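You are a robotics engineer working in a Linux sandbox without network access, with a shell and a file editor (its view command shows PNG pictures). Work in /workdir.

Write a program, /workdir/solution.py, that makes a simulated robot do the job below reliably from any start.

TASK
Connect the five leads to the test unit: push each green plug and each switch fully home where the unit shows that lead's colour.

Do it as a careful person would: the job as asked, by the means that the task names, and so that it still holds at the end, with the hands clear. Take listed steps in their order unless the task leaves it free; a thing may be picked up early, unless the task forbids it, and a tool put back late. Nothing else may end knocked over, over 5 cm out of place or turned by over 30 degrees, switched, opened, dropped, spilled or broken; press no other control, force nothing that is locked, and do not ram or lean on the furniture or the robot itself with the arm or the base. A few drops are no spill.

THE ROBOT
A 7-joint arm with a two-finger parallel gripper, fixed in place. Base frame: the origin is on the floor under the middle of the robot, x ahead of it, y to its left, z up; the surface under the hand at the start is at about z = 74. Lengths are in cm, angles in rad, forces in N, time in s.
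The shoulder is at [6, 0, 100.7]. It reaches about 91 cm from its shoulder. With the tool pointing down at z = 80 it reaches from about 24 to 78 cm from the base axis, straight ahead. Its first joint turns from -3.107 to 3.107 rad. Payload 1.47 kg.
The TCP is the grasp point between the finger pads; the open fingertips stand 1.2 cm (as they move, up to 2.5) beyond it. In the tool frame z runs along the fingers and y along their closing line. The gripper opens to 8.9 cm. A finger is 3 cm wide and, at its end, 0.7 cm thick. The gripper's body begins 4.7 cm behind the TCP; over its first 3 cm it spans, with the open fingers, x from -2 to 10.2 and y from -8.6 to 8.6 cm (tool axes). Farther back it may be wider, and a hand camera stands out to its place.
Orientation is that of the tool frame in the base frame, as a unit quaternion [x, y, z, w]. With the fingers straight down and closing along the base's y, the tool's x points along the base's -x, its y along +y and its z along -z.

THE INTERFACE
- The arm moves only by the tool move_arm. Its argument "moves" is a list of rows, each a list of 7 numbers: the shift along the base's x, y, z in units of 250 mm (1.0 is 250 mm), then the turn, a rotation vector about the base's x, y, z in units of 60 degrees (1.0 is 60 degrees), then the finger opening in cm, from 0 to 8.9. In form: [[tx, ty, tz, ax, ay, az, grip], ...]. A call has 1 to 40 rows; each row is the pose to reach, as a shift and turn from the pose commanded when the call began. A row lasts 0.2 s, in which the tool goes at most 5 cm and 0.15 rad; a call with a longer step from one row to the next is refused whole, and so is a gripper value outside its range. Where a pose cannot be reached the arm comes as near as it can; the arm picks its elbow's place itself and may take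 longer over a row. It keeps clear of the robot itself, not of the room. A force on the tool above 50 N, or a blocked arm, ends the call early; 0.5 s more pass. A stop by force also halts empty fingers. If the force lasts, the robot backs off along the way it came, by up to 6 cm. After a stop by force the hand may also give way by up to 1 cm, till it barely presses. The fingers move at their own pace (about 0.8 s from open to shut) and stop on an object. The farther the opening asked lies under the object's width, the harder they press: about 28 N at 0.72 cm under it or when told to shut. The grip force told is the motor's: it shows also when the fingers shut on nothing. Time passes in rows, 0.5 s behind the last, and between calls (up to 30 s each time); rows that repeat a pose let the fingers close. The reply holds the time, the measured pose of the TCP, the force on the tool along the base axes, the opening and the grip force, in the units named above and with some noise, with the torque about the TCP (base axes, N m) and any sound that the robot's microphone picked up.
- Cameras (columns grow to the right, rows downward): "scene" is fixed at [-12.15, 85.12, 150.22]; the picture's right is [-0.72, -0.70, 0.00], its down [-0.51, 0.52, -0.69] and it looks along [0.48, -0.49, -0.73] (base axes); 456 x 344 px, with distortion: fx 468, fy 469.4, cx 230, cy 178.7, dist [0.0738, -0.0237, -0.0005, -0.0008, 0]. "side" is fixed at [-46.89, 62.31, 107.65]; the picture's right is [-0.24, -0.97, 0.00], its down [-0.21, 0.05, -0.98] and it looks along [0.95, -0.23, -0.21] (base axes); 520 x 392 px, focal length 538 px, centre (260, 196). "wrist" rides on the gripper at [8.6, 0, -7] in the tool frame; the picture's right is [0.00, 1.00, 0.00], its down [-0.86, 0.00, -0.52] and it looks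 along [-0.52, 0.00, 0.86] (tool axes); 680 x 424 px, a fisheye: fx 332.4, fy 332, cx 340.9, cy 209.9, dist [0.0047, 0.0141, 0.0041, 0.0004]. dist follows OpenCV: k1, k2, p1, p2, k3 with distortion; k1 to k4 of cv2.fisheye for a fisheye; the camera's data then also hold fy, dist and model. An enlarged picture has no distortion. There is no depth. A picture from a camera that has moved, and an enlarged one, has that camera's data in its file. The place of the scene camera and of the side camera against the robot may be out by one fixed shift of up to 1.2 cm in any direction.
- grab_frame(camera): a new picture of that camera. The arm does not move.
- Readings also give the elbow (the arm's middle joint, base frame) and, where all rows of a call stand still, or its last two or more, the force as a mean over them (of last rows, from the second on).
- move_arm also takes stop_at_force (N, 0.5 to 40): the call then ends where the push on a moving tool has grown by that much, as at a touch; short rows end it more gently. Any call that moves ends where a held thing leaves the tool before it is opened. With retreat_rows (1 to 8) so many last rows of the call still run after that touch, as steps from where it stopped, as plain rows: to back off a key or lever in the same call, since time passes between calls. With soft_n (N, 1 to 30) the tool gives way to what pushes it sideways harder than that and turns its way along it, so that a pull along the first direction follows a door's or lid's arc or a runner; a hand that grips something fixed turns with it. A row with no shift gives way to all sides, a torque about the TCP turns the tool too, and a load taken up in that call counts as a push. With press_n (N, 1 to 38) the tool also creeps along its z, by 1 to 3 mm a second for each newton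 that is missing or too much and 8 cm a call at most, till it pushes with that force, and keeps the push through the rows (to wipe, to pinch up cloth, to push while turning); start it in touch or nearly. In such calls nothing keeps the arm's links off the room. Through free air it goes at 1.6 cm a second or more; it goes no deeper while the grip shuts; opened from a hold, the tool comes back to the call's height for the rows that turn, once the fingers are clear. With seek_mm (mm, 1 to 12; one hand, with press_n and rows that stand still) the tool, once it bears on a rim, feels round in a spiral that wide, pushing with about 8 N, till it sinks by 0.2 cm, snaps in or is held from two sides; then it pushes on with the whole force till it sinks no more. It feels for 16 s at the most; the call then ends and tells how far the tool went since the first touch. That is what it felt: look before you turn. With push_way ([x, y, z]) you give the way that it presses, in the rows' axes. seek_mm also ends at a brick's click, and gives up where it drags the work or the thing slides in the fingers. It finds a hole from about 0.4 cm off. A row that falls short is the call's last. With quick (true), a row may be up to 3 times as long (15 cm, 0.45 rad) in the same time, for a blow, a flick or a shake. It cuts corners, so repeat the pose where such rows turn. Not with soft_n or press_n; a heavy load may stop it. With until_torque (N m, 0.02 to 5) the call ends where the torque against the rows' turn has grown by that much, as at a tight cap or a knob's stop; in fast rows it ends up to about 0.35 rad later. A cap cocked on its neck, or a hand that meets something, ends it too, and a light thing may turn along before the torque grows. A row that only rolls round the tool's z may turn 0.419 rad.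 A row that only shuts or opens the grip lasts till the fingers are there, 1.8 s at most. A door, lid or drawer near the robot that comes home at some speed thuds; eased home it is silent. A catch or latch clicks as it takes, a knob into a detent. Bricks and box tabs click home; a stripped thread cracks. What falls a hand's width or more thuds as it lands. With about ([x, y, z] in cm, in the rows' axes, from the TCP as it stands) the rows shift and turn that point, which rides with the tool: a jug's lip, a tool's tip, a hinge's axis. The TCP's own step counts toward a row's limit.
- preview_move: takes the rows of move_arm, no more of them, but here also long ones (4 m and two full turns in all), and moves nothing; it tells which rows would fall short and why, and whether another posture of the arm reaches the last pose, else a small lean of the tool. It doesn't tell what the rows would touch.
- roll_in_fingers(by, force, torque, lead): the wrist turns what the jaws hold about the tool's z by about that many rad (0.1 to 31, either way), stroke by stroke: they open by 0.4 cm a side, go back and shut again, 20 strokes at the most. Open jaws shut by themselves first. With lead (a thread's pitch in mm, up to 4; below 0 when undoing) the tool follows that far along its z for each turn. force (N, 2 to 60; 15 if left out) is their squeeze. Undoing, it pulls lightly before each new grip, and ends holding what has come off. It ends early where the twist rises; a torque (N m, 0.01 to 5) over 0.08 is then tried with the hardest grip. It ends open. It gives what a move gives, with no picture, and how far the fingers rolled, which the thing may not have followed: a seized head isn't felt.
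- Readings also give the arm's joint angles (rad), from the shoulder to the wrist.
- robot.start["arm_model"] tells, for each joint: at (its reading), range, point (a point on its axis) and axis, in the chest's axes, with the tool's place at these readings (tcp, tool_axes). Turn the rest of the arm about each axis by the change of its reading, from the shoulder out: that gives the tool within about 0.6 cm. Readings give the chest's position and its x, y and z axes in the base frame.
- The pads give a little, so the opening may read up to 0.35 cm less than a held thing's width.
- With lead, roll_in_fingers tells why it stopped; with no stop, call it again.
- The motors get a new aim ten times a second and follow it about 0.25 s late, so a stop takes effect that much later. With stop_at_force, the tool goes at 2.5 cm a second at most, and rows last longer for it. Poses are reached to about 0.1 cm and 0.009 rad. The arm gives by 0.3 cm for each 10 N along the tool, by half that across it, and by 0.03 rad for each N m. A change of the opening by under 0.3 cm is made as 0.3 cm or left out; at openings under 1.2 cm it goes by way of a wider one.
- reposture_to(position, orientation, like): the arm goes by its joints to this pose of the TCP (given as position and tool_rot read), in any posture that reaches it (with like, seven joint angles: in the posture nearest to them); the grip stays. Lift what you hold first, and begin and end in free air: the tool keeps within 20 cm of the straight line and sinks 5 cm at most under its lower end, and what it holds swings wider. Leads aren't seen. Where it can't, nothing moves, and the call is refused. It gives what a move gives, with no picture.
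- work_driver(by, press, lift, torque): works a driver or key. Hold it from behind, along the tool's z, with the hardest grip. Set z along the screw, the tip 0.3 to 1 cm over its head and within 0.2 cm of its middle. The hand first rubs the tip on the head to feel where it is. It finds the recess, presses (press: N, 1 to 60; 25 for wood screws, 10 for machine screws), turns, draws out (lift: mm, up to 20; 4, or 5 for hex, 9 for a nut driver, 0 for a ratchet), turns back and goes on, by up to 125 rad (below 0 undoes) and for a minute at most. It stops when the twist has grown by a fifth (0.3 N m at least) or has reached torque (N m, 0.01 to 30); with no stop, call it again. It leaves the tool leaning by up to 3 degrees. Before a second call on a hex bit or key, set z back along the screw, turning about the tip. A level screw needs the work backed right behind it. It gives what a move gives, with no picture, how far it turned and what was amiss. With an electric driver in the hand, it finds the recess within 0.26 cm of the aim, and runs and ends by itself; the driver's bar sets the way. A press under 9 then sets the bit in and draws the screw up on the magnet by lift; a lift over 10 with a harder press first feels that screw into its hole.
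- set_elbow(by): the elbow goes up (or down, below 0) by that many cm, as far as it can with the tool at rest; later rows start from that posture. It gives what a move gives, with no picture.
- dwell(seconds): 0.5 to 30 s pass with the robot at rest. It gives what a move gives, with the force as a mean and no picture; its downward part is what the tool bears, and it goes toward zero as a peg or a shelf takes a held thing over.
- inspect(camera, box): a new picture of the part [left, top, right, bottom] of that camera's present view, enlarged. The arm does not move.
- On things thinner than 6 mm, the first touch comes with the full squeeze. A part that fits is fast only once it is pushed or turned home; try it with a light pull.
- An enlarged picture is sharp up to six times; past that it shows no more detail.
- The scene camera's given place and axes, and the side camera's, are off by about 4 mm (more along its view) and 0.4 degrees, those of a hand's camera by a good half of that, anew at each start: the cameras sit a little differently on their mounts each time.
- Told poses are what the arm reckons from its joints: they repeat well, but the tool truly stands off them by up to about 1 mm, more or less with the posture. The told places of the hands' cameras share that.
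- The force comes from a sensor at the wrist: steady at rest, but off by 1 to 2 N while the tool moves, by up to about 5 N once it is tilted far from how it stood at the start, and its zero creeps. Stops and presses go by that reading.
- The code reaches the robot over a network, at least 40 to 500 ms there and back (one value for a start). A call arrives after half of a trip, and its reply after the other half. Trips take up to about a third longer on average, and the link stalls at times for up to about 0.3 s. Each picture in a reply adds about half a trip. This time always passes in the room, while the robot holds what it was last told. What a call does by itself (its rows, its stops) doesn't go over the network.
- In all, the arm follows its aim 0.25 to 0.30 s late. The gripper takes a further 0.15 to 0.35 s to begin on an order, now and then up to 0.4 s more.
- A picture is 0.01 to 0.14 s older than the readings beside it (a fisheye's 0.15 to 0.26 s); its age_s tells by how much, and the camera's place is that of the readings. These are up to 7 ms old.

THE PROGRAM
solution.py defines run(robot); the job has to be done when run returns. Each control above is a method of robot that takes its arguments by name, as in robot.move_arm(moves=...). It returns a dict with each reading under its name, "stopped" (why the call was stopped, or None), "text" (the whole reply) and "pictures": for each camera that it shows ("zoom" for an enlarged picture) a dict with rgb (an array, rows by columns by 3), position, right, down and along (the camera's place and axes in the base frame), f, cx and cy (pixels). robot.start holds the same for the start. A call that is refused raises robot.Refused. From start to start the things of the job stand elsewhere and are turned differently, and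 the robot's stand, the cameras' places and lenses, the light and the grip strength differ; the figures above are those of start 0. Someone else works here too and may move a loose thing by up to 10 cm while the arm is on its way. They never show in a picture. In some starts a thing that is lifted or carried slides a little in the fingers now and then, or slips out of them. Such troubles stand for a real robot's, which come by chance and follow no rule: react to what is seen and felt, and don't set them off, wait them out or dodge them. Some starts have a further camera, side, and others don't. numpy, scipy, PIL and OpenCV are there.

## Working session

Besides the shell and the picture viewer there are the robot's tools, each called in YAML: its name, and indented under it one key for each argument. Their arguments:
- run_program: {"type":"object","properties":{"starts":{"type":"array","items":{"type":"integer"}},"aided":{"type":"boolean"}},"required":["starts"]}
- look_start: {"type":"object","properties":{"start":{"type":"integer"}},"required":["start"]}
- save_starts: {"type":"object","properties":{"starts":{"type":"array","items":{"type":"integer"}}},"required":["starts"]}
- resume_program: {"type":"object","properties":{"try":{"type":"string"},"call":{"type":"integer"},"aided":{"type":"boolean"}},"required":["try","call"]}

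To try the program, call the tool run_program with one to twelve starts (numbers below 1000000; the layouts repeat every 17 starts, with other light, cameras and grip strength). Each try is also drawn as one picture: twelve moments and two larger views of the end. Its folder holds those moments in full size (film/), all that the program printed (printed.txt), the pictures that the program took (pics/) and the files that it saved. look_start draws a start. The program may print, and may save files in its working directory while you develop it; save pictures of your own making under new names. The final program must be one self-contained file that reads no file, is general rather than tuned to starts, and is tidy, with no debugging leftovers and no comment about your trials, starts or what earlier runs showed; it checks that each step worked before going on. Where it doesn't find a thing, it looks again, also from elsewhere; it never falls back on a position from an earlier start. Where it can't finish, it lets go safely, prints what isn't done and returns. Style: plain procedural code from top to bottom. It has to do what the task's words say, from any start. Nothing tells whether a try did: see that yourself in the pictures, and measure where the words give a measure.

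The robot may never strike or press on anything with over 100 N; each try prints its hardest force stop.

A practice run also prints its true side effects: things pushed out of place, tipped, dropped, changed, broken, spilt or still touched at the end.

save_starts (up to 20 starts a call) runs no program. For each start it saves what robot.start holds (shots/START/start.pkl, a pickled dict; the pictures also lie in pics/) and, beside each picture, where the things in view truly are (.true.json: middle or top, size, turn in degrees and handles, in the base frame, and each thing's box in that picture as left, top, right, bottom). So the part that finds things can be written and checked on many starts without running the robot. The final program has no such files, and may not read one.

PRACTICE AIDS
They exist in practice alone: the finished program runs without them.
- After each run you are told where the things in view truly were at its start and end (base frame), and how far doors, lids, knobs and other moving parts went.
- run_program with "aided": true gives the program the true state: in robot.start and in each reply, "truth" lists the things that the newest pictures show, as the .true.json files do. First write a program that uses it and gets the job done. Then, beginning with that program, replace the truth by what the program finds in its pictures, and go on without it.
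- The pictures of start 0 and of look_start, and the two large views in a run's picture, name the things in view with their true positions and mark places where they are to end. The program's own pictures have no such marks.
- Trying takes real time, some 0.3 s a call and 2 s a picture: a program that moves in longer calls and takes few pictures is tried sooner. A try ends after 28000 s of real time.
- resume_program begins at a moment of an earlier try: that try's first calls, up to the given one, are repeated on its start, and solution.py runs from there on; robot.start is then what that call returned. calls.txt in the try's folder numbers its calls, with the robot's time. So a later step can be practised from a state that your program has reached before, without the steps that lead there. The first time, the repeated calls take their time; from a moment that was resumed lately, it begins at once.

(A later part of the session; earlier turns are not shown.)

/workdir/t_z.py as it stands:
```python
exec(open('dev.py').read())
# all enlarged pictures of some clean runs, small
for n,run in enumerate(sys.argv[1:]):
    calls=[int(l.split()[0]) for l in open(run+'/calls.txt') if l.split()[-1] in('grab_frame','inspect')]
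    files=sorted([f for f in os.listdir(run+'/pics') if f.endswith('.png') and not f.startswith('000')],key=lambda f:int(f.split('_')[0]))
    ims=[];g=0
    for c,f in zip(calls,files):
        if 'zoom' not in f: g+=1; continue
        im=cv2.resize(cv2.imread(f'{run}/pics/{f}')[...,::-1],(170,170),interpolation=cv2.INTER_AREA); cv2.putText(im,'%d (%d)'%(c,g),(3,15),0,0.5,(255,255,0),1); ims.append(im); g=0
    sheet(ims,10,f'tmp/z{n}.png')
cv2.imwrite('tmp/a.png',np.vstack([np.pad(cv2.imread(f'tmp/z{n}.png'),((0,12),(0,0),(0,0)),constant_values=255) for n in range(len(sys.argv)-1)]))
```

```bash
cd /workdir && python3 t_z.py runs/030_start129; cat t_o.py; awk '{print $1,$2,$4}' runs/030_start129/calls.txt | awk '$2>380 && $2<640' | tr '\n' ';' | cut -c1-3500
```

```text
exec(open('dev.py').read())
# top views (unit frame) merged from the wide pictures between pairs of calls
run=sys.argv[1]; job,V,fm=clean_run(run); ims=[]
for a in sys.argv[2:]:
    lo,hi=map(int,a.split('-')); views=[V(c) for c in fm if lo<=c<=hi and 'wrist' in fm[c]]
    tops=np.array([sample(v['rgb'],project(v,apply(job['unit'],chart_points()))) for v in views])
    d=[]
    for v in views:
        eye=eye_of(job,v); tool=inverse(job['unit'])@v['pose']@inverse(job['camera']@job['mount'])
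        seen=in_picture(v,project(v,apply(job['unit'],chart_points())))&~shadow(OPEN_FINGERS,tool,eye)
        d.append(np.linalg.norm(chart_points()-eye,axis=-1)+1000*~seen)
    k=np.argmin(d,0); im=np.take_along_axis(tops,k[None,...,None],0)[0][::-1,::-1][40:500,100:860].copy(); cv2.putText(im,a,(4,20),0,0.6,(255,255,0),2); ims.append(im)
sheet(ims,2)
169 380.5 move_arm;170 381.7 move_arm;171 383.8 move_arm;172 384.0 grab_frame;173 386.6 move_arm;174 386.9 grab_frame;175 389.5 move_arm;176 389.8 grab_frame;177 395.7 move_arm;178 395.9 grab_frame;179 396.6 inspect;180 399.1 move_arm;181 400.5 move_arm;182 403.9 move_arm;183 405.1 move_arm;184 406.3 move_arm;185 408.8 move_arm;186 411.1 move_arm;187 412.8 move_arm;188 422.9 move_arm;189 424.9 move_arm;190 427.2 move_arm;191 428.8 move_arm;192 431.5 move_arm;193 431.8 grab_frame;194 434.3 move_arm;195 434.6 grab_frame;196 437.2 move_arm;197 438.8 reposture_to;198 439.1 grab_frame;199 444.3 move_arm;200 444.6 grab_frame;201 447.2 move_arm;202 447.5 grab_frame;203 450.1 move_arm;204 450.4 grab_frame;205 452.9 move_arm;206 453.3 grab_frame;207 455.7 move_arm;208 456.0 grab_frame;209 458.9 move_arm;210 459.3 grab_frame;211 461.9 move_arm;212 463.4 reposture_to;213 463.8 grab_frame;214 466.1 move_arm;215 466.5 grab_frame;216 476.4 move_arm;217 478.1 reposture_to;218 478.4 grab_frame;219 479.1 inspect;220 481.5 move_arm;221 482.9 move_arm;222 486.3 move_arm;223 487.6 move_arm;224 488.8 move_arm;225 490.0 move_arm;226 492.4 move_arm;227 494.9 move_arm;228 497.4 move_arm;229 501.7 move_arm;230 506.7 move_arm;231 512.9 move_arm;232 519.5 move_arm;233 522.4 move_arm;234 525.2 move_arm;235 529.5 move_arm;236 542.1 move_arm;237 544.6 move_arm;238 550.3 move_arm;239 558.0 move_arm;240 563.4 move_arm;241 568.6 move_arm;242 573.1 move_arm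;243 574.3 move_arm;244 574.6 inspect;245 575.1 grab_frame;246 577.0 move_arm;247 578.2 move_arm;248 579.5 move_arm;249 580.7 move_arm;250 581.9 move_arm;251 583.1 move_arm;252 584.5 move_arm;253 585.9 move_arm;254 587.1 move_arm;255 588.4 move_arm;256 589.6 move_arm;257 590.8 move_arm;258 592.0 move_arm;259 593.3 move_arm;260 594.5 move_arm;261 595.8 move_arm;262 597.0 move_arm;263 598.2 move_arm;264 599.4 move_arm;265 600.7 move_arm;266 602.0 move_arm;267 603.2 move_arm;268 604.4 move_arm;269 607.6 move_arm;270 608.9 move_arm;271 611.1 move_arm;272 611.5 grab_frame;273 614.0 move_arm;274 614.4 grab_frame;275 616.9 move_arm;276 617.2 grab_frame;277 623.3 move_arm;278 623.6 grab_frame;279 624.2 inspect;280 626.4 move_arm;281 627.9 move_arm;282 631.1 move_arm;283 632.3 move_arm;284 633.6 move_arm;285 634.8 move_arm;286 637.3 move_arm;287 639.8 move_arm;
```

View /workdir/tmp/a.png

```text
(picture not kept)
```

```bash
cd /workdir && cat src/a_head.py src/h_plan.py
```

```text
"""Connect the five leads to the test unit.

Lengths are in cm, angles in rad and forces in N. A pose is a 4 x 4 matrix. A connector's frame has its origin at the
tip of the nose, x pointing the way it is pushed and z up. The unit's frame has its origin midway between the sockets'
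mouths, x pointing into the unit, y to the left and z up. The hand works with its camera on the side of the nose.
"""
import collections
import itertools
import math

import cv2
import numpy as np
from scipy.spatial import ConvexHull
from scipy.spatial.transform import Rotation

COLOURS = ('red', 'orange', 'yellow', 'blue', 'white')
PAINT = {'red': (168, 56, 60), 'orange': (222, 110, 43), 'yellow': (205, 170, 45), 'blue': (52, 88, 174),
         'white': (206, 204, 196), 'green': (80, 165, 42), 'black': (48, 48, 48), 'hole': (20, 20, 20),
         'steel': (72, 70, 80), 'metal': (135, 130, 120), 'table': (105, 112, 112), 'top': (88, 98, 112)}

SURFACE = 74.0
SOCKET_HEIGHT = 4.0
SOCKET_PLACES = (23.5, 18.5, 13.5, 8.5, 3.5, -3.5, -8.5, -13.5, -18.5, -23.5)
LABEL_AT = (2.18, 2.99)
LABEL_SIZE = (2.678, 4.273)
FULL_OPENING = 8.9
WORK_OPENING = 2.8
BODY_OPENING = 2.6
CABLE_OPENING = 1.5
FINGER_REACH = 2.55
TRAVEL_HEIGHT = 11.0
CARRY_HEIGHT = 6.5
GRIP_HEIGHT = 0.36
MOST_PITCH = 0.3
MOST_ROLL = 0.4
NEAREST = 29.0
ARM_LENGTH = 62.5
WRIST_OFFSET = (7.6, 24.7)
CABLE_LENGTH = 45.0
HANGING_LENGTH = 43.2
CABLE_GAP = 2.0
WORK_AREA = (-30, 32)
TABLE_EDGE = -35.5
WALL = -44.0
SURVEY_SPOTS = ((-6.5, 19), (-6.5, 0), (-6.5, -19))
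SEARCH_SPOTS = ((-10, 33), (-24, 22), (-6.5, 19), (-6.5, 0), (-24, 0), (-6.5, -19), (-24, -22), (-12, -31))
LEAST_DEPTH = 0.6
MOST_PULL = 3.5
MOST_PUSH = 42.0
SEATING_PUSH = 14.0
MOST_TRIES = 10
MOST_STEPS = 50

SHADES = COLOURS + ('green', 'dark', 'table', 'unseen')
CHART_CORNER = np.array([-44.0, -48.0])
CHART_STEP = 0.1
CHART_SHAPE = (520, 960)
CHART_LEVEL = 0.7 - SOCKET_HEIGHT
# Pitches and rolls in which a connector may come to rest
TILTS = ((0, 0), (0, 1.57), (0, -1.57), (0, 3.14), (-0.35, 0), (-0.7, 0), (-1.05, 0), (0.35, 0), (0, 0.8), (0, -0.8),
         (-0.6, 0.6), (-0.6, -0.6))

# grip: the TCP's place along the connector; depth: how far the nose goes into its socket;
# lying: the height of its axis when it lies on the table; marks: where along it, and how high, its colour shows
KINDS = {'plug': {'grip': -3.6, 'width': 1.41, 'depth': 0.75, 'length': 6.08, 'lying': 0.7,
                  'marks': (((-2.5, -2.1), 0.4), ((-5.9, -5.6), 0.35))},
         'switch': {'grip': -3.45, 'width': 1.61, 'depth': 0.75, 'length': 4.04, 'lying': 0.5,
                    'marks': (((-2.2, -1.2), 0.48), ((-3.2, -2.4), 0.48))}}


# Poses

def pose(at=(0, 0, 0), yaw=0.0, pitch=0.0, roll=0.0):
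    """A pose from its place and angles; a positive pitch raises the x axis."""
    T = np.eye(4)
    T[:3, :3] = Rotation.from_euler('ZYX', [yaw, -pitch, roll]).as_matrix()
    T[:3, 3] = at
    return T


def angles(T):
    yaw, pitch, roll = Rotation.from_matrix(T[:3, :3]).as_euler('ZYX')
    return yaw, -pitch, roll


def wrapped(angle):
    return (angle + math.pi) % (2 * math.pi) - math.pi


def heading(yaw):
    return np.array([math.cos(yaw), math.sin(yaw)])


def apply(T, points):
    return np.asarray(points, float) @ T[:3, :3].T + T[:3, 3]


def inverse(T):
    return np.linalg.inv(T)


def hand(at, yaw=0.0, pitch=0.0, roll=0.0):
    """The pose of a tool that points down, with its camera on the side that yaw points to."""
    return pose(at, yaw, pitch, roll) @ np.diag([1.0, -1.0, -1.0, 1.0])


def tool_pose(reading):
    T = np.eye(4)
    T[:3, :3] = Rotation.from_quat(reading['tool_rot']).as_matrix()
    T[:3, 3] = reading['position']
    return T


def camera_pose(picture):
    T = np.eye(4)
    T[:3] = np.array([picture[key] for key in ('right', 'down', 'along', 'position')], float).T
    return T


# Choosing what to take next, where to hold it and where to lay it

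def cable_when_home(job, colour):
    """The bow that a lead's cable will make on the table once both its ends are home."""
    a, b = (apply(home_place(job, (kind, colour)), (-KINDS[kind]['length'], 0, 0))[:2] for kind in KINDS)
    t = np.linspace(0, 1, 60)[:, None]
    for bow in range(30, 0, -1):
        pulls = (0.9 * a + 0.1 * b - (bow, 0), 0.1 * a + 0.9 * b - (bow, 0))
        path = (1 - t) ** 3 * a + 3 * t * (1 - t) * ((1 - t) * pulls[0] + t * pulls[1]) + t ** 3 * b
        if np.linalg.norm(np.diff(path, axis=0), axis=1).sum() < CABLE_LENGTH:
            break
    return path


def lead_mask(job, colour):
    """The cells that a lead covers."""
    mask = np.zeros(CHART_SHAPE, bool)
    for end in itertools.product(KINDS, [colour]):
        if end in job['loose']:
            mask |= along_line(job['cables'][end], 0.2) | footprint(end, job['loose'][end])
        elif end in job['depths']:
            mask |= cleaned(shows(job['chart'], colour)) & (chart_points()[..., 0] > -28)
    return mask


def other_leads(job, colour):
    return np.any([lead_mask(job, other) for other in COLOURS if other != colour], 0)


def crossings(job, colour):
    """The points where a loose lead meets other leads."""
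    line = np.vstack([job['cables'][end] for end in job['loose'] if end[1] == colour])
    return line[read_chart(grown(other_leads(job, colour), 0.3), line)]


def overlap(job, path, end):
    """How far a loose connector has to go back for a cable along this path to stay off it and off its own cable."""
    behind = np.arange(26.0)
    line = apply(job['loose'][end], np.outer(-behind, (1, 0, 0)))[:, :2]
    near = np.linalg.norm(line[:, None] - path, axis=2).min(1) < CABLE_GAP
    return behind[near].max() + 1 if near.any() else 0.0


def side_of(job, end):
    """1 if an end's socket is to the left of its partner's, else -1."""
    return np.sign(job['sockets'][end] - job['sockets'][partner(end)])


def choose_step(job, ends):
    """The connector to work on next, and the paths of the cables it has to make way for (none if it is to go home).

    A lead that is begun is finished first. A lead caught under another is hard to get out, so the leads go in the
    order that needs the least making way, and whatever the next one would cover is moved back before.
    """
    begun = [end for end in ends if partner(end) in job['depths']]
    if begun:
        return min(begun, key=lambda end: job['tries'][end]), []
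    colours = sorted({colour for _, colour in ends})
    paths = {colour: cable_when_home(job, colour) for colour in colours}
    overlaps = {(colour, end): overlap(job, paths[colour], end) for colour in colours for end in ends}
    weights = np.array([2 if len(crossings(job, colour)) else 1 for _, colour in ends])

    def earlier(order, end):
        return order[:order.index(end[1])]

    def trouble(order):
        shifts = np.array([max((overlaps[colour, end] for colour in earlier(order, end)), default=0) for end in ends])
        return weights @ ((shifts > 0) + shifts ** 2 / 200) + job['tries']['plug', order[0]]

    order = min(itertools.permutations(colours), key=trouble)
    in_the_way = [end for end in ends if end[1] != order[0] and overlaps[order[0], end] and job['shifts'][end] < 3]
    debug('    order', ''.join(colour[0] for colour in order), trouble(order), *['%s %d' % (tag(end), overlaps[order[0], end]) for end in in_the_way])
    if in_the_way:
        end = max(in_the_way, key=lambda end: overlaps[order[0], end])
        return end, [paths[colour] for colour in earlier(order, end)]
    plug, switch = ('plug', order[0]), ('switch', order[0])
    stuck = switch in ends and job['tries'][plug] >= 3 * (job['tries'][switch] + 1)
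    return (switch if stuck or plug not in ends else plug), []


def tall_things(job):
    mask = shadow([UNIT_BODY], np.eye(4), np.array([0, 0, 1000.0]))
    for end in job['depths']:
        mask |= footprint(end, home_place(job, end))
    return mask


def area_in(mask, place, xs, half_width):
    points = apply(place, grid(xs, (-half_width, half_width), 0, CHART_STEP))
    return read_chart(mask, points).sum() * CHART_STEP ** 2


def list_holds(job, end, seen):
    """Places where the fingers could take a lead, from the connector's own grip backward along the cable.

    Each has its pose, height and distance behind the nose, the opening it needs and the area of what is in the way.
    On a connector the fingers stay above cables that lie beside it; on a cable they go down to the table.
    """
    kind, colour = end
    size, place, chart = KINDS[kind], seen['place'], seen['chart']
    line = cable_of(job, chart, end, place, 36)
    lengths = np.r_[0, np.cumsum(np.linalg.norm(np.diff(line, axis=0), axis=1))]
    outline = shadow(connector_model(*end)[:-1], place, seen['eye'])
    own = shows(chart, colour) & (grown(outline, 0.35) | along_line(line, 0.5))
    if kind == 'plug':
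        own &= ~shadow([block(None, (-5.2, -3.1), 1.2, 0.6)], place, seen['eye'])
        own |= shows(chart, 'green', 'white') & grown(outline, 0.35)
    cables = cleaned(shows(chart, *COLOURS) & ~own)
    on_top = cables & ~grown(~outline, 0.2)
    solids, tall = other_connectors(job, end), tall_things(job)
    holds = []
    for behind in np.arange(-size['grip'], max(lengths[-1] - 1.5, 4), 0.5):
        spanned = (behind - 1.5, behind, behind + 1.5)
        front, middle, back = np.array([np.interp(spanned, lengths, axis) for axis in line.T]).T
        hold = pose((*(front + 2 * middle + back) / 4, -SOCKET_HEIGHT), math.atan2(*(front - back)[::-1]))
        on_body = behind < size['length'] + 0.8
        opening = BODY_OPENING if on_body else CABLE_OPENING
        clutter = area_in(solids | (on_top if on_body else cables), hold, (-1.7, 1.7), opening / 2 + 0.75)
        height = max(GRIP_HEIGHT, apply(place, (-behind, 0, 0))[2] + SOCKET_HEIGHT - 0.9) if on_body else GRIP_HEIGHT
        clutter += area_in(tall, hold, (-1.9, 1.9), opening / 2 + 2)
        clutter += max(-room_from_wall(job, hand_at(job, hold, 0)), 0)
        clutter += sum(np.linalg.norm(hold[:2, 3] - spot) < 1.2 for spot in job['failed holds'][end]) * 0.05
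        cost = clutter + 0.03 * area_in(cables | solids, hold, (-2, 2), opening / 2 + 1.2) + 0.015 * behind
        if not holds:
            clutter += area_in(on_top, hold, (1.7, behind), 1.2)
        if on_body or area_in(own, hold, (-1.5, 1.5), 0.4) > 0.3:
            holds.append({'pose': hold, 'height': height, 'behind': behind, 'opening': opening,
                          'clutter': clutter, 'cost': cost})
    job['dev'] = (cables, on_top, line)  # dev
    return holds


def choose_resting_place(job, end, hold, paths):
    """Where to draw a hold to, so that the connector trails out onto a clear part of the table, behind some paths."""
    tall = tall_things(job)
    room = distances_from(tall | other_connectors(job, end) | cleaned(shows(job['chart'], 'unseen')))
    cables = other_leads(job, end[1])
    if partner(end) in job['loose']:
        cables |= along_line(job['cables'][partner(end)][:40], 0.2)
    room_from_cables = distances_from(cables)
    bows = np.zeros(CHART_SHAPE, np.uint8)
    for path in paths:
        cv2.fillPoly(bows, [np.round(cells(path)).astype(np.int32)], 1)
    room_behind_bows = distances_from(bows > 0) - distances_from(bows == 0)
    best, choice = -np.inf, None
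    for turn, distance in itertools.product(np.linspace(-1.4, 1.4, 29), range(4, 26)):
        goal = hold['pose'] @ pose(yaw=turn) @ pose((-distance, 0, 0))
        x, y = goal[:2, 3]
        body = apply(goal, [(hold['behind'] - behind, 0, 0) for behind in (0, 1.5, 3, 4.5, 6)])
        way = np.linspace(hold['pose'][:3, 3], goal[:3, 3], 2 * distance)
        score = min(read_chart(room, body[1:4]).min(), 3.5) + min(read_chart(room, goal[:3, 3]), 2.5)
        score += 0.5 * min(read_chart(room_from_cables, body).min(), 2.5)
        score -= 0.3 * (read_chart(room_from_cables, way) < 0.25).sum()
        score -= 2 * max(CABLE_GAP + 1.5 - read_chart(room_behind_bows, body).min(), 0)
        score -= 0.08 * distance + abs(turn) + 2 * turn ** 2 + 1.5 * max(abs(angles(goal)[0]) - 0.8, 0)
        score -= 2 * (max(WORK_AREA[0] - x, 0) + max(x + 8, 0) + max(abs(y) - WORK_AREA[1], 0))
        score -= 2 * max(NEAREST - np.linalg.norm(apply(job['unit'], goal[:3, 3])[:2]), 0)
        score -= 5 * read_chart(tall, way).any()
        if partner(end) in job['depths']:
            span = apply(home_place(job, partner(end)), (-10, 0, 0))[:2] - apply(goal, (-4, 0, 0))[:2]
            score -= max(hold['behind'] + np.linalg.norm(span) + 7 - CABLE_LENGTH, 0)
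        if score > best:
            best, choice = score, goal
    return choice


def hand_at(job, hold, height):
    """The tool's pose with the middle of its fingertips at a height above a pose in the unit's frame."""
    place = job['unit'] @ hold
    yaw, _, roll = angles(place)
    return hand((*place[:2, 3], job['table'] + height), yaw, 0.06, roll) @ pose((0, -job['centre'], -FINGER_REACH))


def choose_laying_way(job, end):
    """Poses and heights along an arc that lay a hanging lead down and bring its held end in front of its socket.

    The way begins flat, so that the hanging connector tips onto its underside as it meets the table.
    """
    solids = [footprint(other, place) for other, place in job['loose'].items() if other[1] != end[1]]
    room = distances_from(np.any(solids + [tall_things(job), cleaned(shows(job['chart'], 'unseen'))], 0))
    room_from_cables = distances_from(other_leads(job, end[1]))
    heights = {0: HANGING_LENGTH + 2, 4: HANGING_LENGTH - 3, 8: 27, 10: 17, 12: CARRY_HEIGHT + 1}
    arcs = itertools.product(np.linspace(1.2, 2.4, 7), np.linspace(0.3, 1.8, 6), (-12, -15, -18), (-4, 0, 4, 8, 12))
    best, choice = -np.inf, None
    for first, last, x, aside in arcs:
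        yaws = side_of(job, end) * np.linspace(first, last, 13)
        points = np.cumsum([2.8 * heading(yaw) for yaw in yaws], 0)
        points += (x, job['sockets'][end] + side_of(job, end) * aside) - points[-1]
        way = [(pose((*points[k], -SOCKET_HEIGHT), yaws[k]), height) for k, height in heights.items()]
        tools = [hand_at(job, *stop) for stop in way]
        wrist_roll = math.atan2(*(tools[0][1::-1, 3] - job['shoulder'][1::-1])) - job['yaw'] - yaws[0]
        landing = points[0] + np.outer((-7, -4, -1), heading(yaws[0]))
        score = min(read_chart(room, landing).min(), 4) + 0.7 * min(read_chart(room_from_cables, landing).min(), 2.5)
        score += 0.5 * min(read_chart(room, points).min(), 2)
        score -= 0.1 * abs(aside) + 0.5 * abs(first - 1.9) + 0.3 * abs(last - 0.9)
        score -= max(np.linalg.norm(within_reach(job, tool)[:3, 3] - tool[:3, 3]) for tool in tools)
        score -= 10 * max(abs(wrist_roll) - 2.75, 0) + max(landing[:, 0].max() + 9, 0)
        score -= max(WORK_AREA[0] - points[:, 0].min(), 0) + max(abs(points[:, 1]).max() - 26, 0)
        if score > best:
            best, choice = score, way
    return choice
```

```bash
cd /workdir && python3 t_o.py runs/030_start129 5-12 26-32 70-77 170-177 192-215 270-277 && cat src/g_find.py && cat t_q.py dev.py
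```

```text
# Finding the connectors. An end is a pair of kind and colour; its place is its pose in the unit's frame.

def partner(end):
    return ('switch' if end[0] == 'plug' else 'plug'), end[1]


def name_of(end):
    return f"the {end[1]} lead's {end[0]}"


def home_place(job, end):
    return pose((KINDS[end[0]]['depth'], job['sockets'][end], 0))


def grip_point(end, place):
    return apply(place, (KINDS[end[0]]['grip'], 0, 0))


def footprint(end, place):
    return shadow(connector_model(*end)[:-1], place, place[:3, 3] + (0, 0, 1000))


def other_connectors(job, end):
    mask = np.zeros(CHART_SHAPE, bool)
    for other, place in job['loose'].items():
        if other != end:
            mask |= footprint(other, place)
    return mask


def cable_of(job, chart, end, place, steps):
    """The line from a connector's nose along its cable, as far as it lies on the table."""
    chart = np.where(other_connectors(job, end), SHADES.index('dark'), chart)
    tail = place @ pose((-KINDS[end[0]]['length'], 0, 0))
    cable = trace_cable(chart, end[1], tail, steps)
    on_table = np.logical_and.accumulate(cable[:, 0] > TABLE_EDGE)
    return np.vstack([np.linspace(place[:2, 3], tail[:2, 3], 10), cable[1:][on_table[1:]]])


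def view_from(job, point, height, yaw):
    """Takes the camera over a point of the unit's frame, or as near to that as leaves the arm room to fold.

    Near the base the hand leans less, so that the camera looks farther back; it goes ahead to make up for that.
    """
    point, yaw = apply(job['unit'], point), job['yaw'] + yaw
    pitch = np.clip((np.linalg.norm(point[:2]) - 30) / 30, 0.05, 0.3)
    point[:2] += height * math.tan(0.3 - pitch) * heading(yaw)
    rise(job)
    job['opening'] = FULL_OPENING
    go_over(job, within_reach(job, hand_for_view(job, point, height, yaw, pitch)))


def socket_seen(job, view, end):
    """The pose of a socket's mouth, measured from the labels above it."""
    y = job['sockets'][end]
    near = [label for label, place in zip(job['labels'], SOCKET_PLACES) if abs(place - y) < 8]
    unit, share = fit(view, near, job['unit'], (0.3, 0.3, 0.3, 0.003, 0.002, 0.003), (0.4, 0.3, 0.2, 0.1, 0.1),
                      'top', pivot=(0, y, 0))
    return pose(apply(unit if share > 0.5 else job['unit'], (0, y, 0)), job['yaw'])


def depth_in_socket(job, view, end):
    """How deep a connector is seen to sit in its socket, or None if it isn't there."""
    mouth = job['unit'] @ pose((0, job['sockets'][end], 0))
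    parts = connector_model(*end, sleeve=None) + [block(None, (0, 1), 4, 2)]
    home, proud = (fit(view, parts, mouth @ pose((depth, 0, 0)), (0.4, 0.1, 0.05, 0.01, 0.02, 0.02),
                       (0.3, 0.2, 0.1, 0.1), pivot=(-1, 0, 0)) for depth in (KINDS[end[0]]['depth'], 0.3))
    place, share = proud if proud[1] > home[1] + 0.05 else home
    marks = [apply(place, grid(xs, (-0.15, 0.16), z, 0.1)) for xs, z in KINDS[end[0]]['marks']]
    coloured = sum(paint_at(job, view, mark, COLOURS + ('table', 'black')) == end[1] for mark in marks)
    job['dev'].append('%s%s %.2f %d' % (end[1][0], end[0][0], share, coloured))  # dev
    there = coloured > 0 and share > 0.15 if end in job['snapped'] else coloured > 1 and share > 0.3
    return apply(inverse(mouth), place[:3, 3])[0] if there else None


def not_in_sockets(job, eye):
    """The cells of a chart that aren't hidden from the eye by a connector in its socket."""
    mask = np.ones(CHART_SHAPE, bool)
    for end in job['depths']:
        mask &= ~grown(shadow(connector_model(*end), home_place(job, end), eye), 0.3)
    return mask


def survey_table(job, spots):
    """Looks down from above some spots and notes which connectors are in their sockets and where the others lie."""
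    if apply(inverse(job['unit']), here(job)[:3, 3])[1] < 0:
        spots = spots[::-1]
    views = []
    for x, y in spots:
        view_from(job, (x, y, -SOCKET_HEIGHT), 26, 0)
        views.append(look(job))
    eyes = np.array([eye_of(job, view) for view in views])
    job['dev'] = []  # dev
    job['depths'] = {}
    for end, y in job['sockets'].items():
        depth = depth_in_socket(job, views[np.argmin(np.linalg.norm(eyes - (-5, y, 0), axis=1))], end)
        if depth is not None:
            job['depths'][end] = depth
    charts = [make_chart(job, view) for view in views]
    distances = [np.linalg.norm(chart_points() - eye, axis=-1) + 1000 * shows(chart, 'unseen')
                 for chart, eye in zip(charts, eyes)]
    job['chart'] = np.choose(np.argmin(distances, 0), charts)
    job['loose'] = {}
    scores = {}
    for chart, eye, distance in zip(charts, eyes, distances):
        where = (distance < 42) & not_in_sockets(job, eye)
        for end in job['sockets']:
            if end in job['depths']:
                continue
            place, score = spot_connector(chart, end, where & ~job['looked in vain'][end])
            if score > 0.55:
                score -= 0.01 * read_chart(distance, place[:3, 3])
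                if score > scores.get(end, 0):
                    scores[end], job['loose'][end] = score, place
    job['cables'] = {end: cable_of(job, job['chart'], end, place, 44) for end, place in job['loose'].items()}
    dev_survey(job, views, scores)  # dev


def resting(end, rough, pitch, roll):
    """A rough place, tipped and rolled, with the connector's lowest corner on the table."""
    place = rough @ pose((-1.5, 0, 0), pitch=pitch, roll=roll) @ pose((1.5, 0, 0))
    lowest = min(apply(place, part['corners'])[:, 2].min() for part in connector_model(*end)[:-1])
    return pose((0, 0, -SOCKET_HEIGHT - lowest)) @ place


def measure_loose(job, view, end, rough):
    """The place of a loose connector in an enlarged picture, and the share of its edges that were found there."""
    parts = connector_model(*end)
    best, found = -np.inf, None
    for pitch, roll in TILTS:
        reach, slack = (0.6, 1) if pitch == 0 else (1.0, 2)
        start = shift_onto_edges(view, parts, job['unit'] @ resting(end, rough, pitch, roll), reach)
        place, share = fit(view, parts, start, (0.5, 0.5, 0.2 * slack, 0.2 * slack, 0.1 * slack, 0.15 * slack),
                           (0.4, 0.3, 0.2, 0.1, 0.06, 0.06), pivot=(-2.5, 0, 0))
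        edges = len(visible_edges(parts, apply(inverse(place), view['pose'][:3, 3]), 'table')[0])
        score = share + 0.15 * math.log(max(edges, 1))
        if score > best:
            best, found = score, (inverse(job['unit']) @ place, share)
        if (pitch, roll) == (0, 0) and share > 0.93:
            break
    return found


def examine(job, end):
    """Looks closely at a loose connector. Returns its place and a chart of its surroundings, or None if it is gone."""
    rough = job['loose'][end]
    middle = grip_point(end, rough)
    view_from(job, middle, 19.5, np.clip(angles(rough)[0], -1.9, 1.9))
    view = look(job)
    chart, eye = make_chart(job, view), eye_of(job, view)
    where = around_point(middle, 12) & not_in_sockets(job, eye) & ~job['looked in vain'][end]
    rough, score = spot_connector(chart, end, where)
    if score < 0.5:
        return None
    close = look(job, apply(job['unit'] @ rough, (-KINDS[end[0]]['length'] / 2, 0, 0)), 4.5)
    place, share = measure_loose(job, close, end, rough)
    dev_close(job, end, view, close, place, score, share)  # dev
    if share < 0.6 or abs(angles(place)[2]) > MOST_ROLL:
        aside = math.copysign(9, -rough[1, 3] * rough[1, 1])
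        view_from(job, apply(rough, (-3, aside, 0)), 19.5, np.clip(angles(rough)[0], -1.9, 1.9))
        close = look(job, apply(job['unit'] @ rough, (-KINDS[end[0]]['length'] / 2, 0, 0)), 4.5)
        again = measure_loose(job, close, end, rough)
        dev_close(job, end, view, close, again[0], score, again[1])  # dev
        if again[1] > min(share, 0.75):
            place, share = again
    if share < 0.35 and score < 0.7:
        return None
    return {'place': place if share >= 0.35 else rough, 'sure': share >= 0.35, 'chart': chart, 'eye': eye}
exec(open('dev.py').read())
# replays the planning of one step of a clean run: t_q.py RUN first_call
run=sys.argv[1]; job,V,fm=clean_run(run); queue=[c for c in fm if c>=int(sys.argv[2])]; used=[]
job.update({'shoulder':np.array([6,0,100.7]),'centre':0.0,'snapped':set(),'failed holds':collections.defaultdict(list),'looked in vain':collections.defaultdict(lambda:np.zeros(CHART_SHAPE,bool)),'tries':collections.Counter(),'shifts':collections.Counter(),'snags':collections.Counter()})
def look(job,at=None,size=0): used.append(V(queue.pop(0))); return used[-1]
def view_from(*a): pass
def here(job): return np.eye(4)
def dev_survey(job,views,scores): print('in',[tag(e) for e in job['depths']],' '.join('%s(%.0f %.0f %.0f° %.2f)' % (tag(e), *grip_point(e, P)[:2], math.degrees(angles(P)[0]), scores[e]) for e, P in job['loose'].items()))
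def dev_close(job,end,view,close,place,score,share): print(tag(end),score,share,grip_point(end,place),np.degrees(angles(place)))
survey_table(job,SURVEY_SPOTS)
if len(job['depths'])+len(job['loose'])<10: survey_table(job,SEARCH_SPOTS)
end,paths=choose_step(job,list(job['loose'])); seen=examine(job,end); job['loose'][end]=seen['place']
holds=list_holds(job,end,seen); print([(round(h['behind'],1),round(h['clutter'],2),round(h['cost'],2)) for h in holds])
hold=min(holds,key=lambda h:h['cost']); goal=choose_resting_place(job,end,hold,paths)
print('hold',hold['behind'],hold['pose'][:2,3],math.degrees(angles(hold['pose'])[0]),'goal',goal[:2,3],math.degrees(angles(goal)[0]))
v=used[-2]; im=np.ascontiguousarray(sample(v['rgb'],project(v,apply(job['unit'],chart_points())))[::-1,::-1]); line(im,job['dev'][2],(255,0,255)); box(im,hold['pose'],(0,255,255),1.2); box(im,goal,(255,255,0),1.2)
for p in paths: line(im,p,(0,255,0))
sheet([im],1)
u,w=cpx(grip_point(end,seen['place'])).astype(int); cab,top,_=job['dev']
sl=shadow([block(None,(-5.2,-3.1),1.2,0.6)],seen['place'],seen['eye'])
c=chart_img(seen['chart']); m=np.dstack([cab,top,sl]).astype(np.uint8)[::-1,::-1]*255
sheet([cv2.resize(np.ascontiguousarray(i[w-45:w+45,u-45:u+45]),None,fx=4,fy=4,interpolation=0) for i in (im,c,m)],3)
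import pickle,sys,time,glob,os
from util import load,save
import numpy as np
for f in os.environ.get('PARTS','a_head b_pics c_model d_arm e_unit f_chart g_find h_plan i_act x_dev').split(): exec(open(f'/workdir/src/{f}.py').read())
np.set_printoptions(precision=3,suppress=True,linewidth=200)
def debug(*a): print(*a)
def overlay(v,parts,place,ground='table',im=None,col=(255,0,255),scale=1):
    im=v['rgb'].copy() if im is None else im
    P,_,_=visible_edges(parts,apply(inverse(place),v['pose'][:3,3]),ground,0.05)
    for u,w in project(v,apply(place,P)): cv2.circle(im,(int(((u+.5)*scale-.5)*8),int(((w+.5)*scale-.5)*8)),7,col,-1,cv2.LINE_AA,3)
    return im
def start_job(run):
    import json
    n=int(run.split('start')[-1].strip('/'))
    v=make_view(load(run+'/pics/000_wrist'))
    return v

PAL=np.array([(255,0,0),(255,130,0),(255,255,0),(0,80,255),(255,255,255),(0,255,0),(0,0,0),(110,110,110),(60,40,60),(255,0,255)],np.uint8)
def chart_img(c): return np.ascontiguousarray(PAL[c][::-1,::-1])
def cpx(p):
    c=cells(p); return np.stack([CHART_SHAPE[1]-1-c[...,0],CHART_SHAPE[0]-1-c[...,1]],-1)
def fake_job(run):
    import json
    unit,sockets,out=pickle.load(open(run+'/out.pkl','rb'))
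    s=pickle.load(open('shots/%d/start.pkl'%(int(run.split('start')[-1])%17),'rb'))
    job={'unit':unit,'sockets':sockets,'camera':inverse(tool_pose(s))@camera_pose(s['pictures']['wrist']),'mount':np.eye(4),'yaw':angles(unit)[0],'table':unit[2,3]-4}
    return job,out
def true_pose(t, kind, yaw0):
    yaw = math.radians(t['yaw'] + 90)
    if math.cos(yaw - yaw0) < 0: yaw += math.pi
    return pose(t['centre'], yaw) @ pose((3.05 if kind == 'plug' else 2.0, 0, 0))
def load_run(run):
    job,out=pickle.load(open(run+'/out.pkl','rb'))
    calls=[int(l.split()[0]) for l in open(run+'/calls.txt') if l.split()[-1] in('grab_frame','inspect')]
    files=sorted([f for f in os.listdir(run+'/pics') if f.endswith('.png') and not f.startswith('000')],key=lambda f:int(f.split('_')[0]))
    assert len(calls)==len(files),(len(calls),len(files))
    fm=dict(zip(calls,files))
    def fill(v):
        if 'rgb' not in v: v['name']=fm[int(v['file'].split('_')[0])]; v['rgb']=np.ascontiguousarray(cv2.imread(f"{run}/pics/{v['name']}")[...,::-1])
    for o in out:
        if o[0]=='survey': [fill(v) for v in o[2]]
        if o[0]=='close': fill(o[3]); fill(o[4])
    job.update({k:collections.Counter() for k in ('tries','shifts','snags')}); job['looked in vain']=collections.defaultdict(lambda:np.zeros(CHART_SHAPE,bool))
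    return job,out
def merged(job,views):
    eyes=np.array([eye_of(job,v) for v in views]); charts=[make_chart(job,v) for v in views]
    d=[np.linalg.norm(chart_points()-e,axis=-1)+1000*shows(c,'unseen') for c,e in zip(charts,eyes)]
    return np.choose(np.argmin(d,0),charts)
def set_state(job,o):
    job.update(loose=dict(o[3]),depths=dict(o[4]),chart=merged(job,o[2]),shoulder=np.array([6,0,100.7]),snapped=set(o[4]))
    job.setdefault('hooked',set()); job['failed holds']=collections.defaultdict(list)
    job['cables']={e:cable_of(job,job['chart'],e,P,44) for e,P in job['loose'].items()}
def line(im,p,c,closed=False): cv2.polylines(im,[np.round(cpx(np.asarray(p))).astype(np.int32)],closed,c,1,cv2.LINE_AA)
def box(im,P,c,w=2): line(im,apply(P,[(-1.5,-w,0),(1.5,-w,0),(2.2,0,0),(1.5,w,0),(-1.5,w,0)]),c,True)
def sheet(ims,cols=2,f='tmp/a.png'):
    while len(ims)%cols: ims.append(ims[0]*0)
    cv2.imwrite(f,np.vstack([np.hstack(ims[i:i+cols]) for i in range(0,len(ims),cols)])[...,::-1])
def clean_run(run):
    """job (unit, mount, sockets) and call->view for a run of the clean program"""
    calls=[int(l.split()[0]) for l in open(run+'/calls.txt') if l.split()[-1] in('grab_frame','inspect')]
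    files=sorted([f for f in os.listdir(run+'/pics') if f.endswith('.png') and not f.startswith('000')],key=lambda f:int(f.split('_')[0]))
    fm=dict(zip(calls,files))
    s=pickle.load(open('shots/%d/start.pkl'%(int(run.split('start')[-1])%17),'rb'))
    job={'camera':inverse(tool_pose(s))@camera_pose(s['pictures']['wrist']),'mount':np.eye(4),'reading':{'gripper_width':8.87}}
    pic=lambda c: load(run+'/pics/'+fm[c][:-4])
    ok=calibrate_camera(job,make_view(pic(calls[0])))
    view=make_view(pic(calls[1]),job['mount']); job['unit']=rough_unit(view)
    colours=read_labels(job,view); labels=label_model(colours,SOCKET_PLACES)
    job['unit'],share=fit(view,labels,job['unit'],(1,1,1,1e-4,1e-4,0.05),(0.8,0.6,0.4,0.3,0.2,0.2),'top')
    side=green_side(job,view)
    job.update(sockets={('plug' if y*side>0 else 'switch',c):y for c,y in zip(colours,SOCKET_PLACES)},labels=labels,table=job['unit'][2,3]-4,yaw=angles(job['unit'])[0])
    return job,(lambda c: make_view(pic(c),job['mount'])),fm
```

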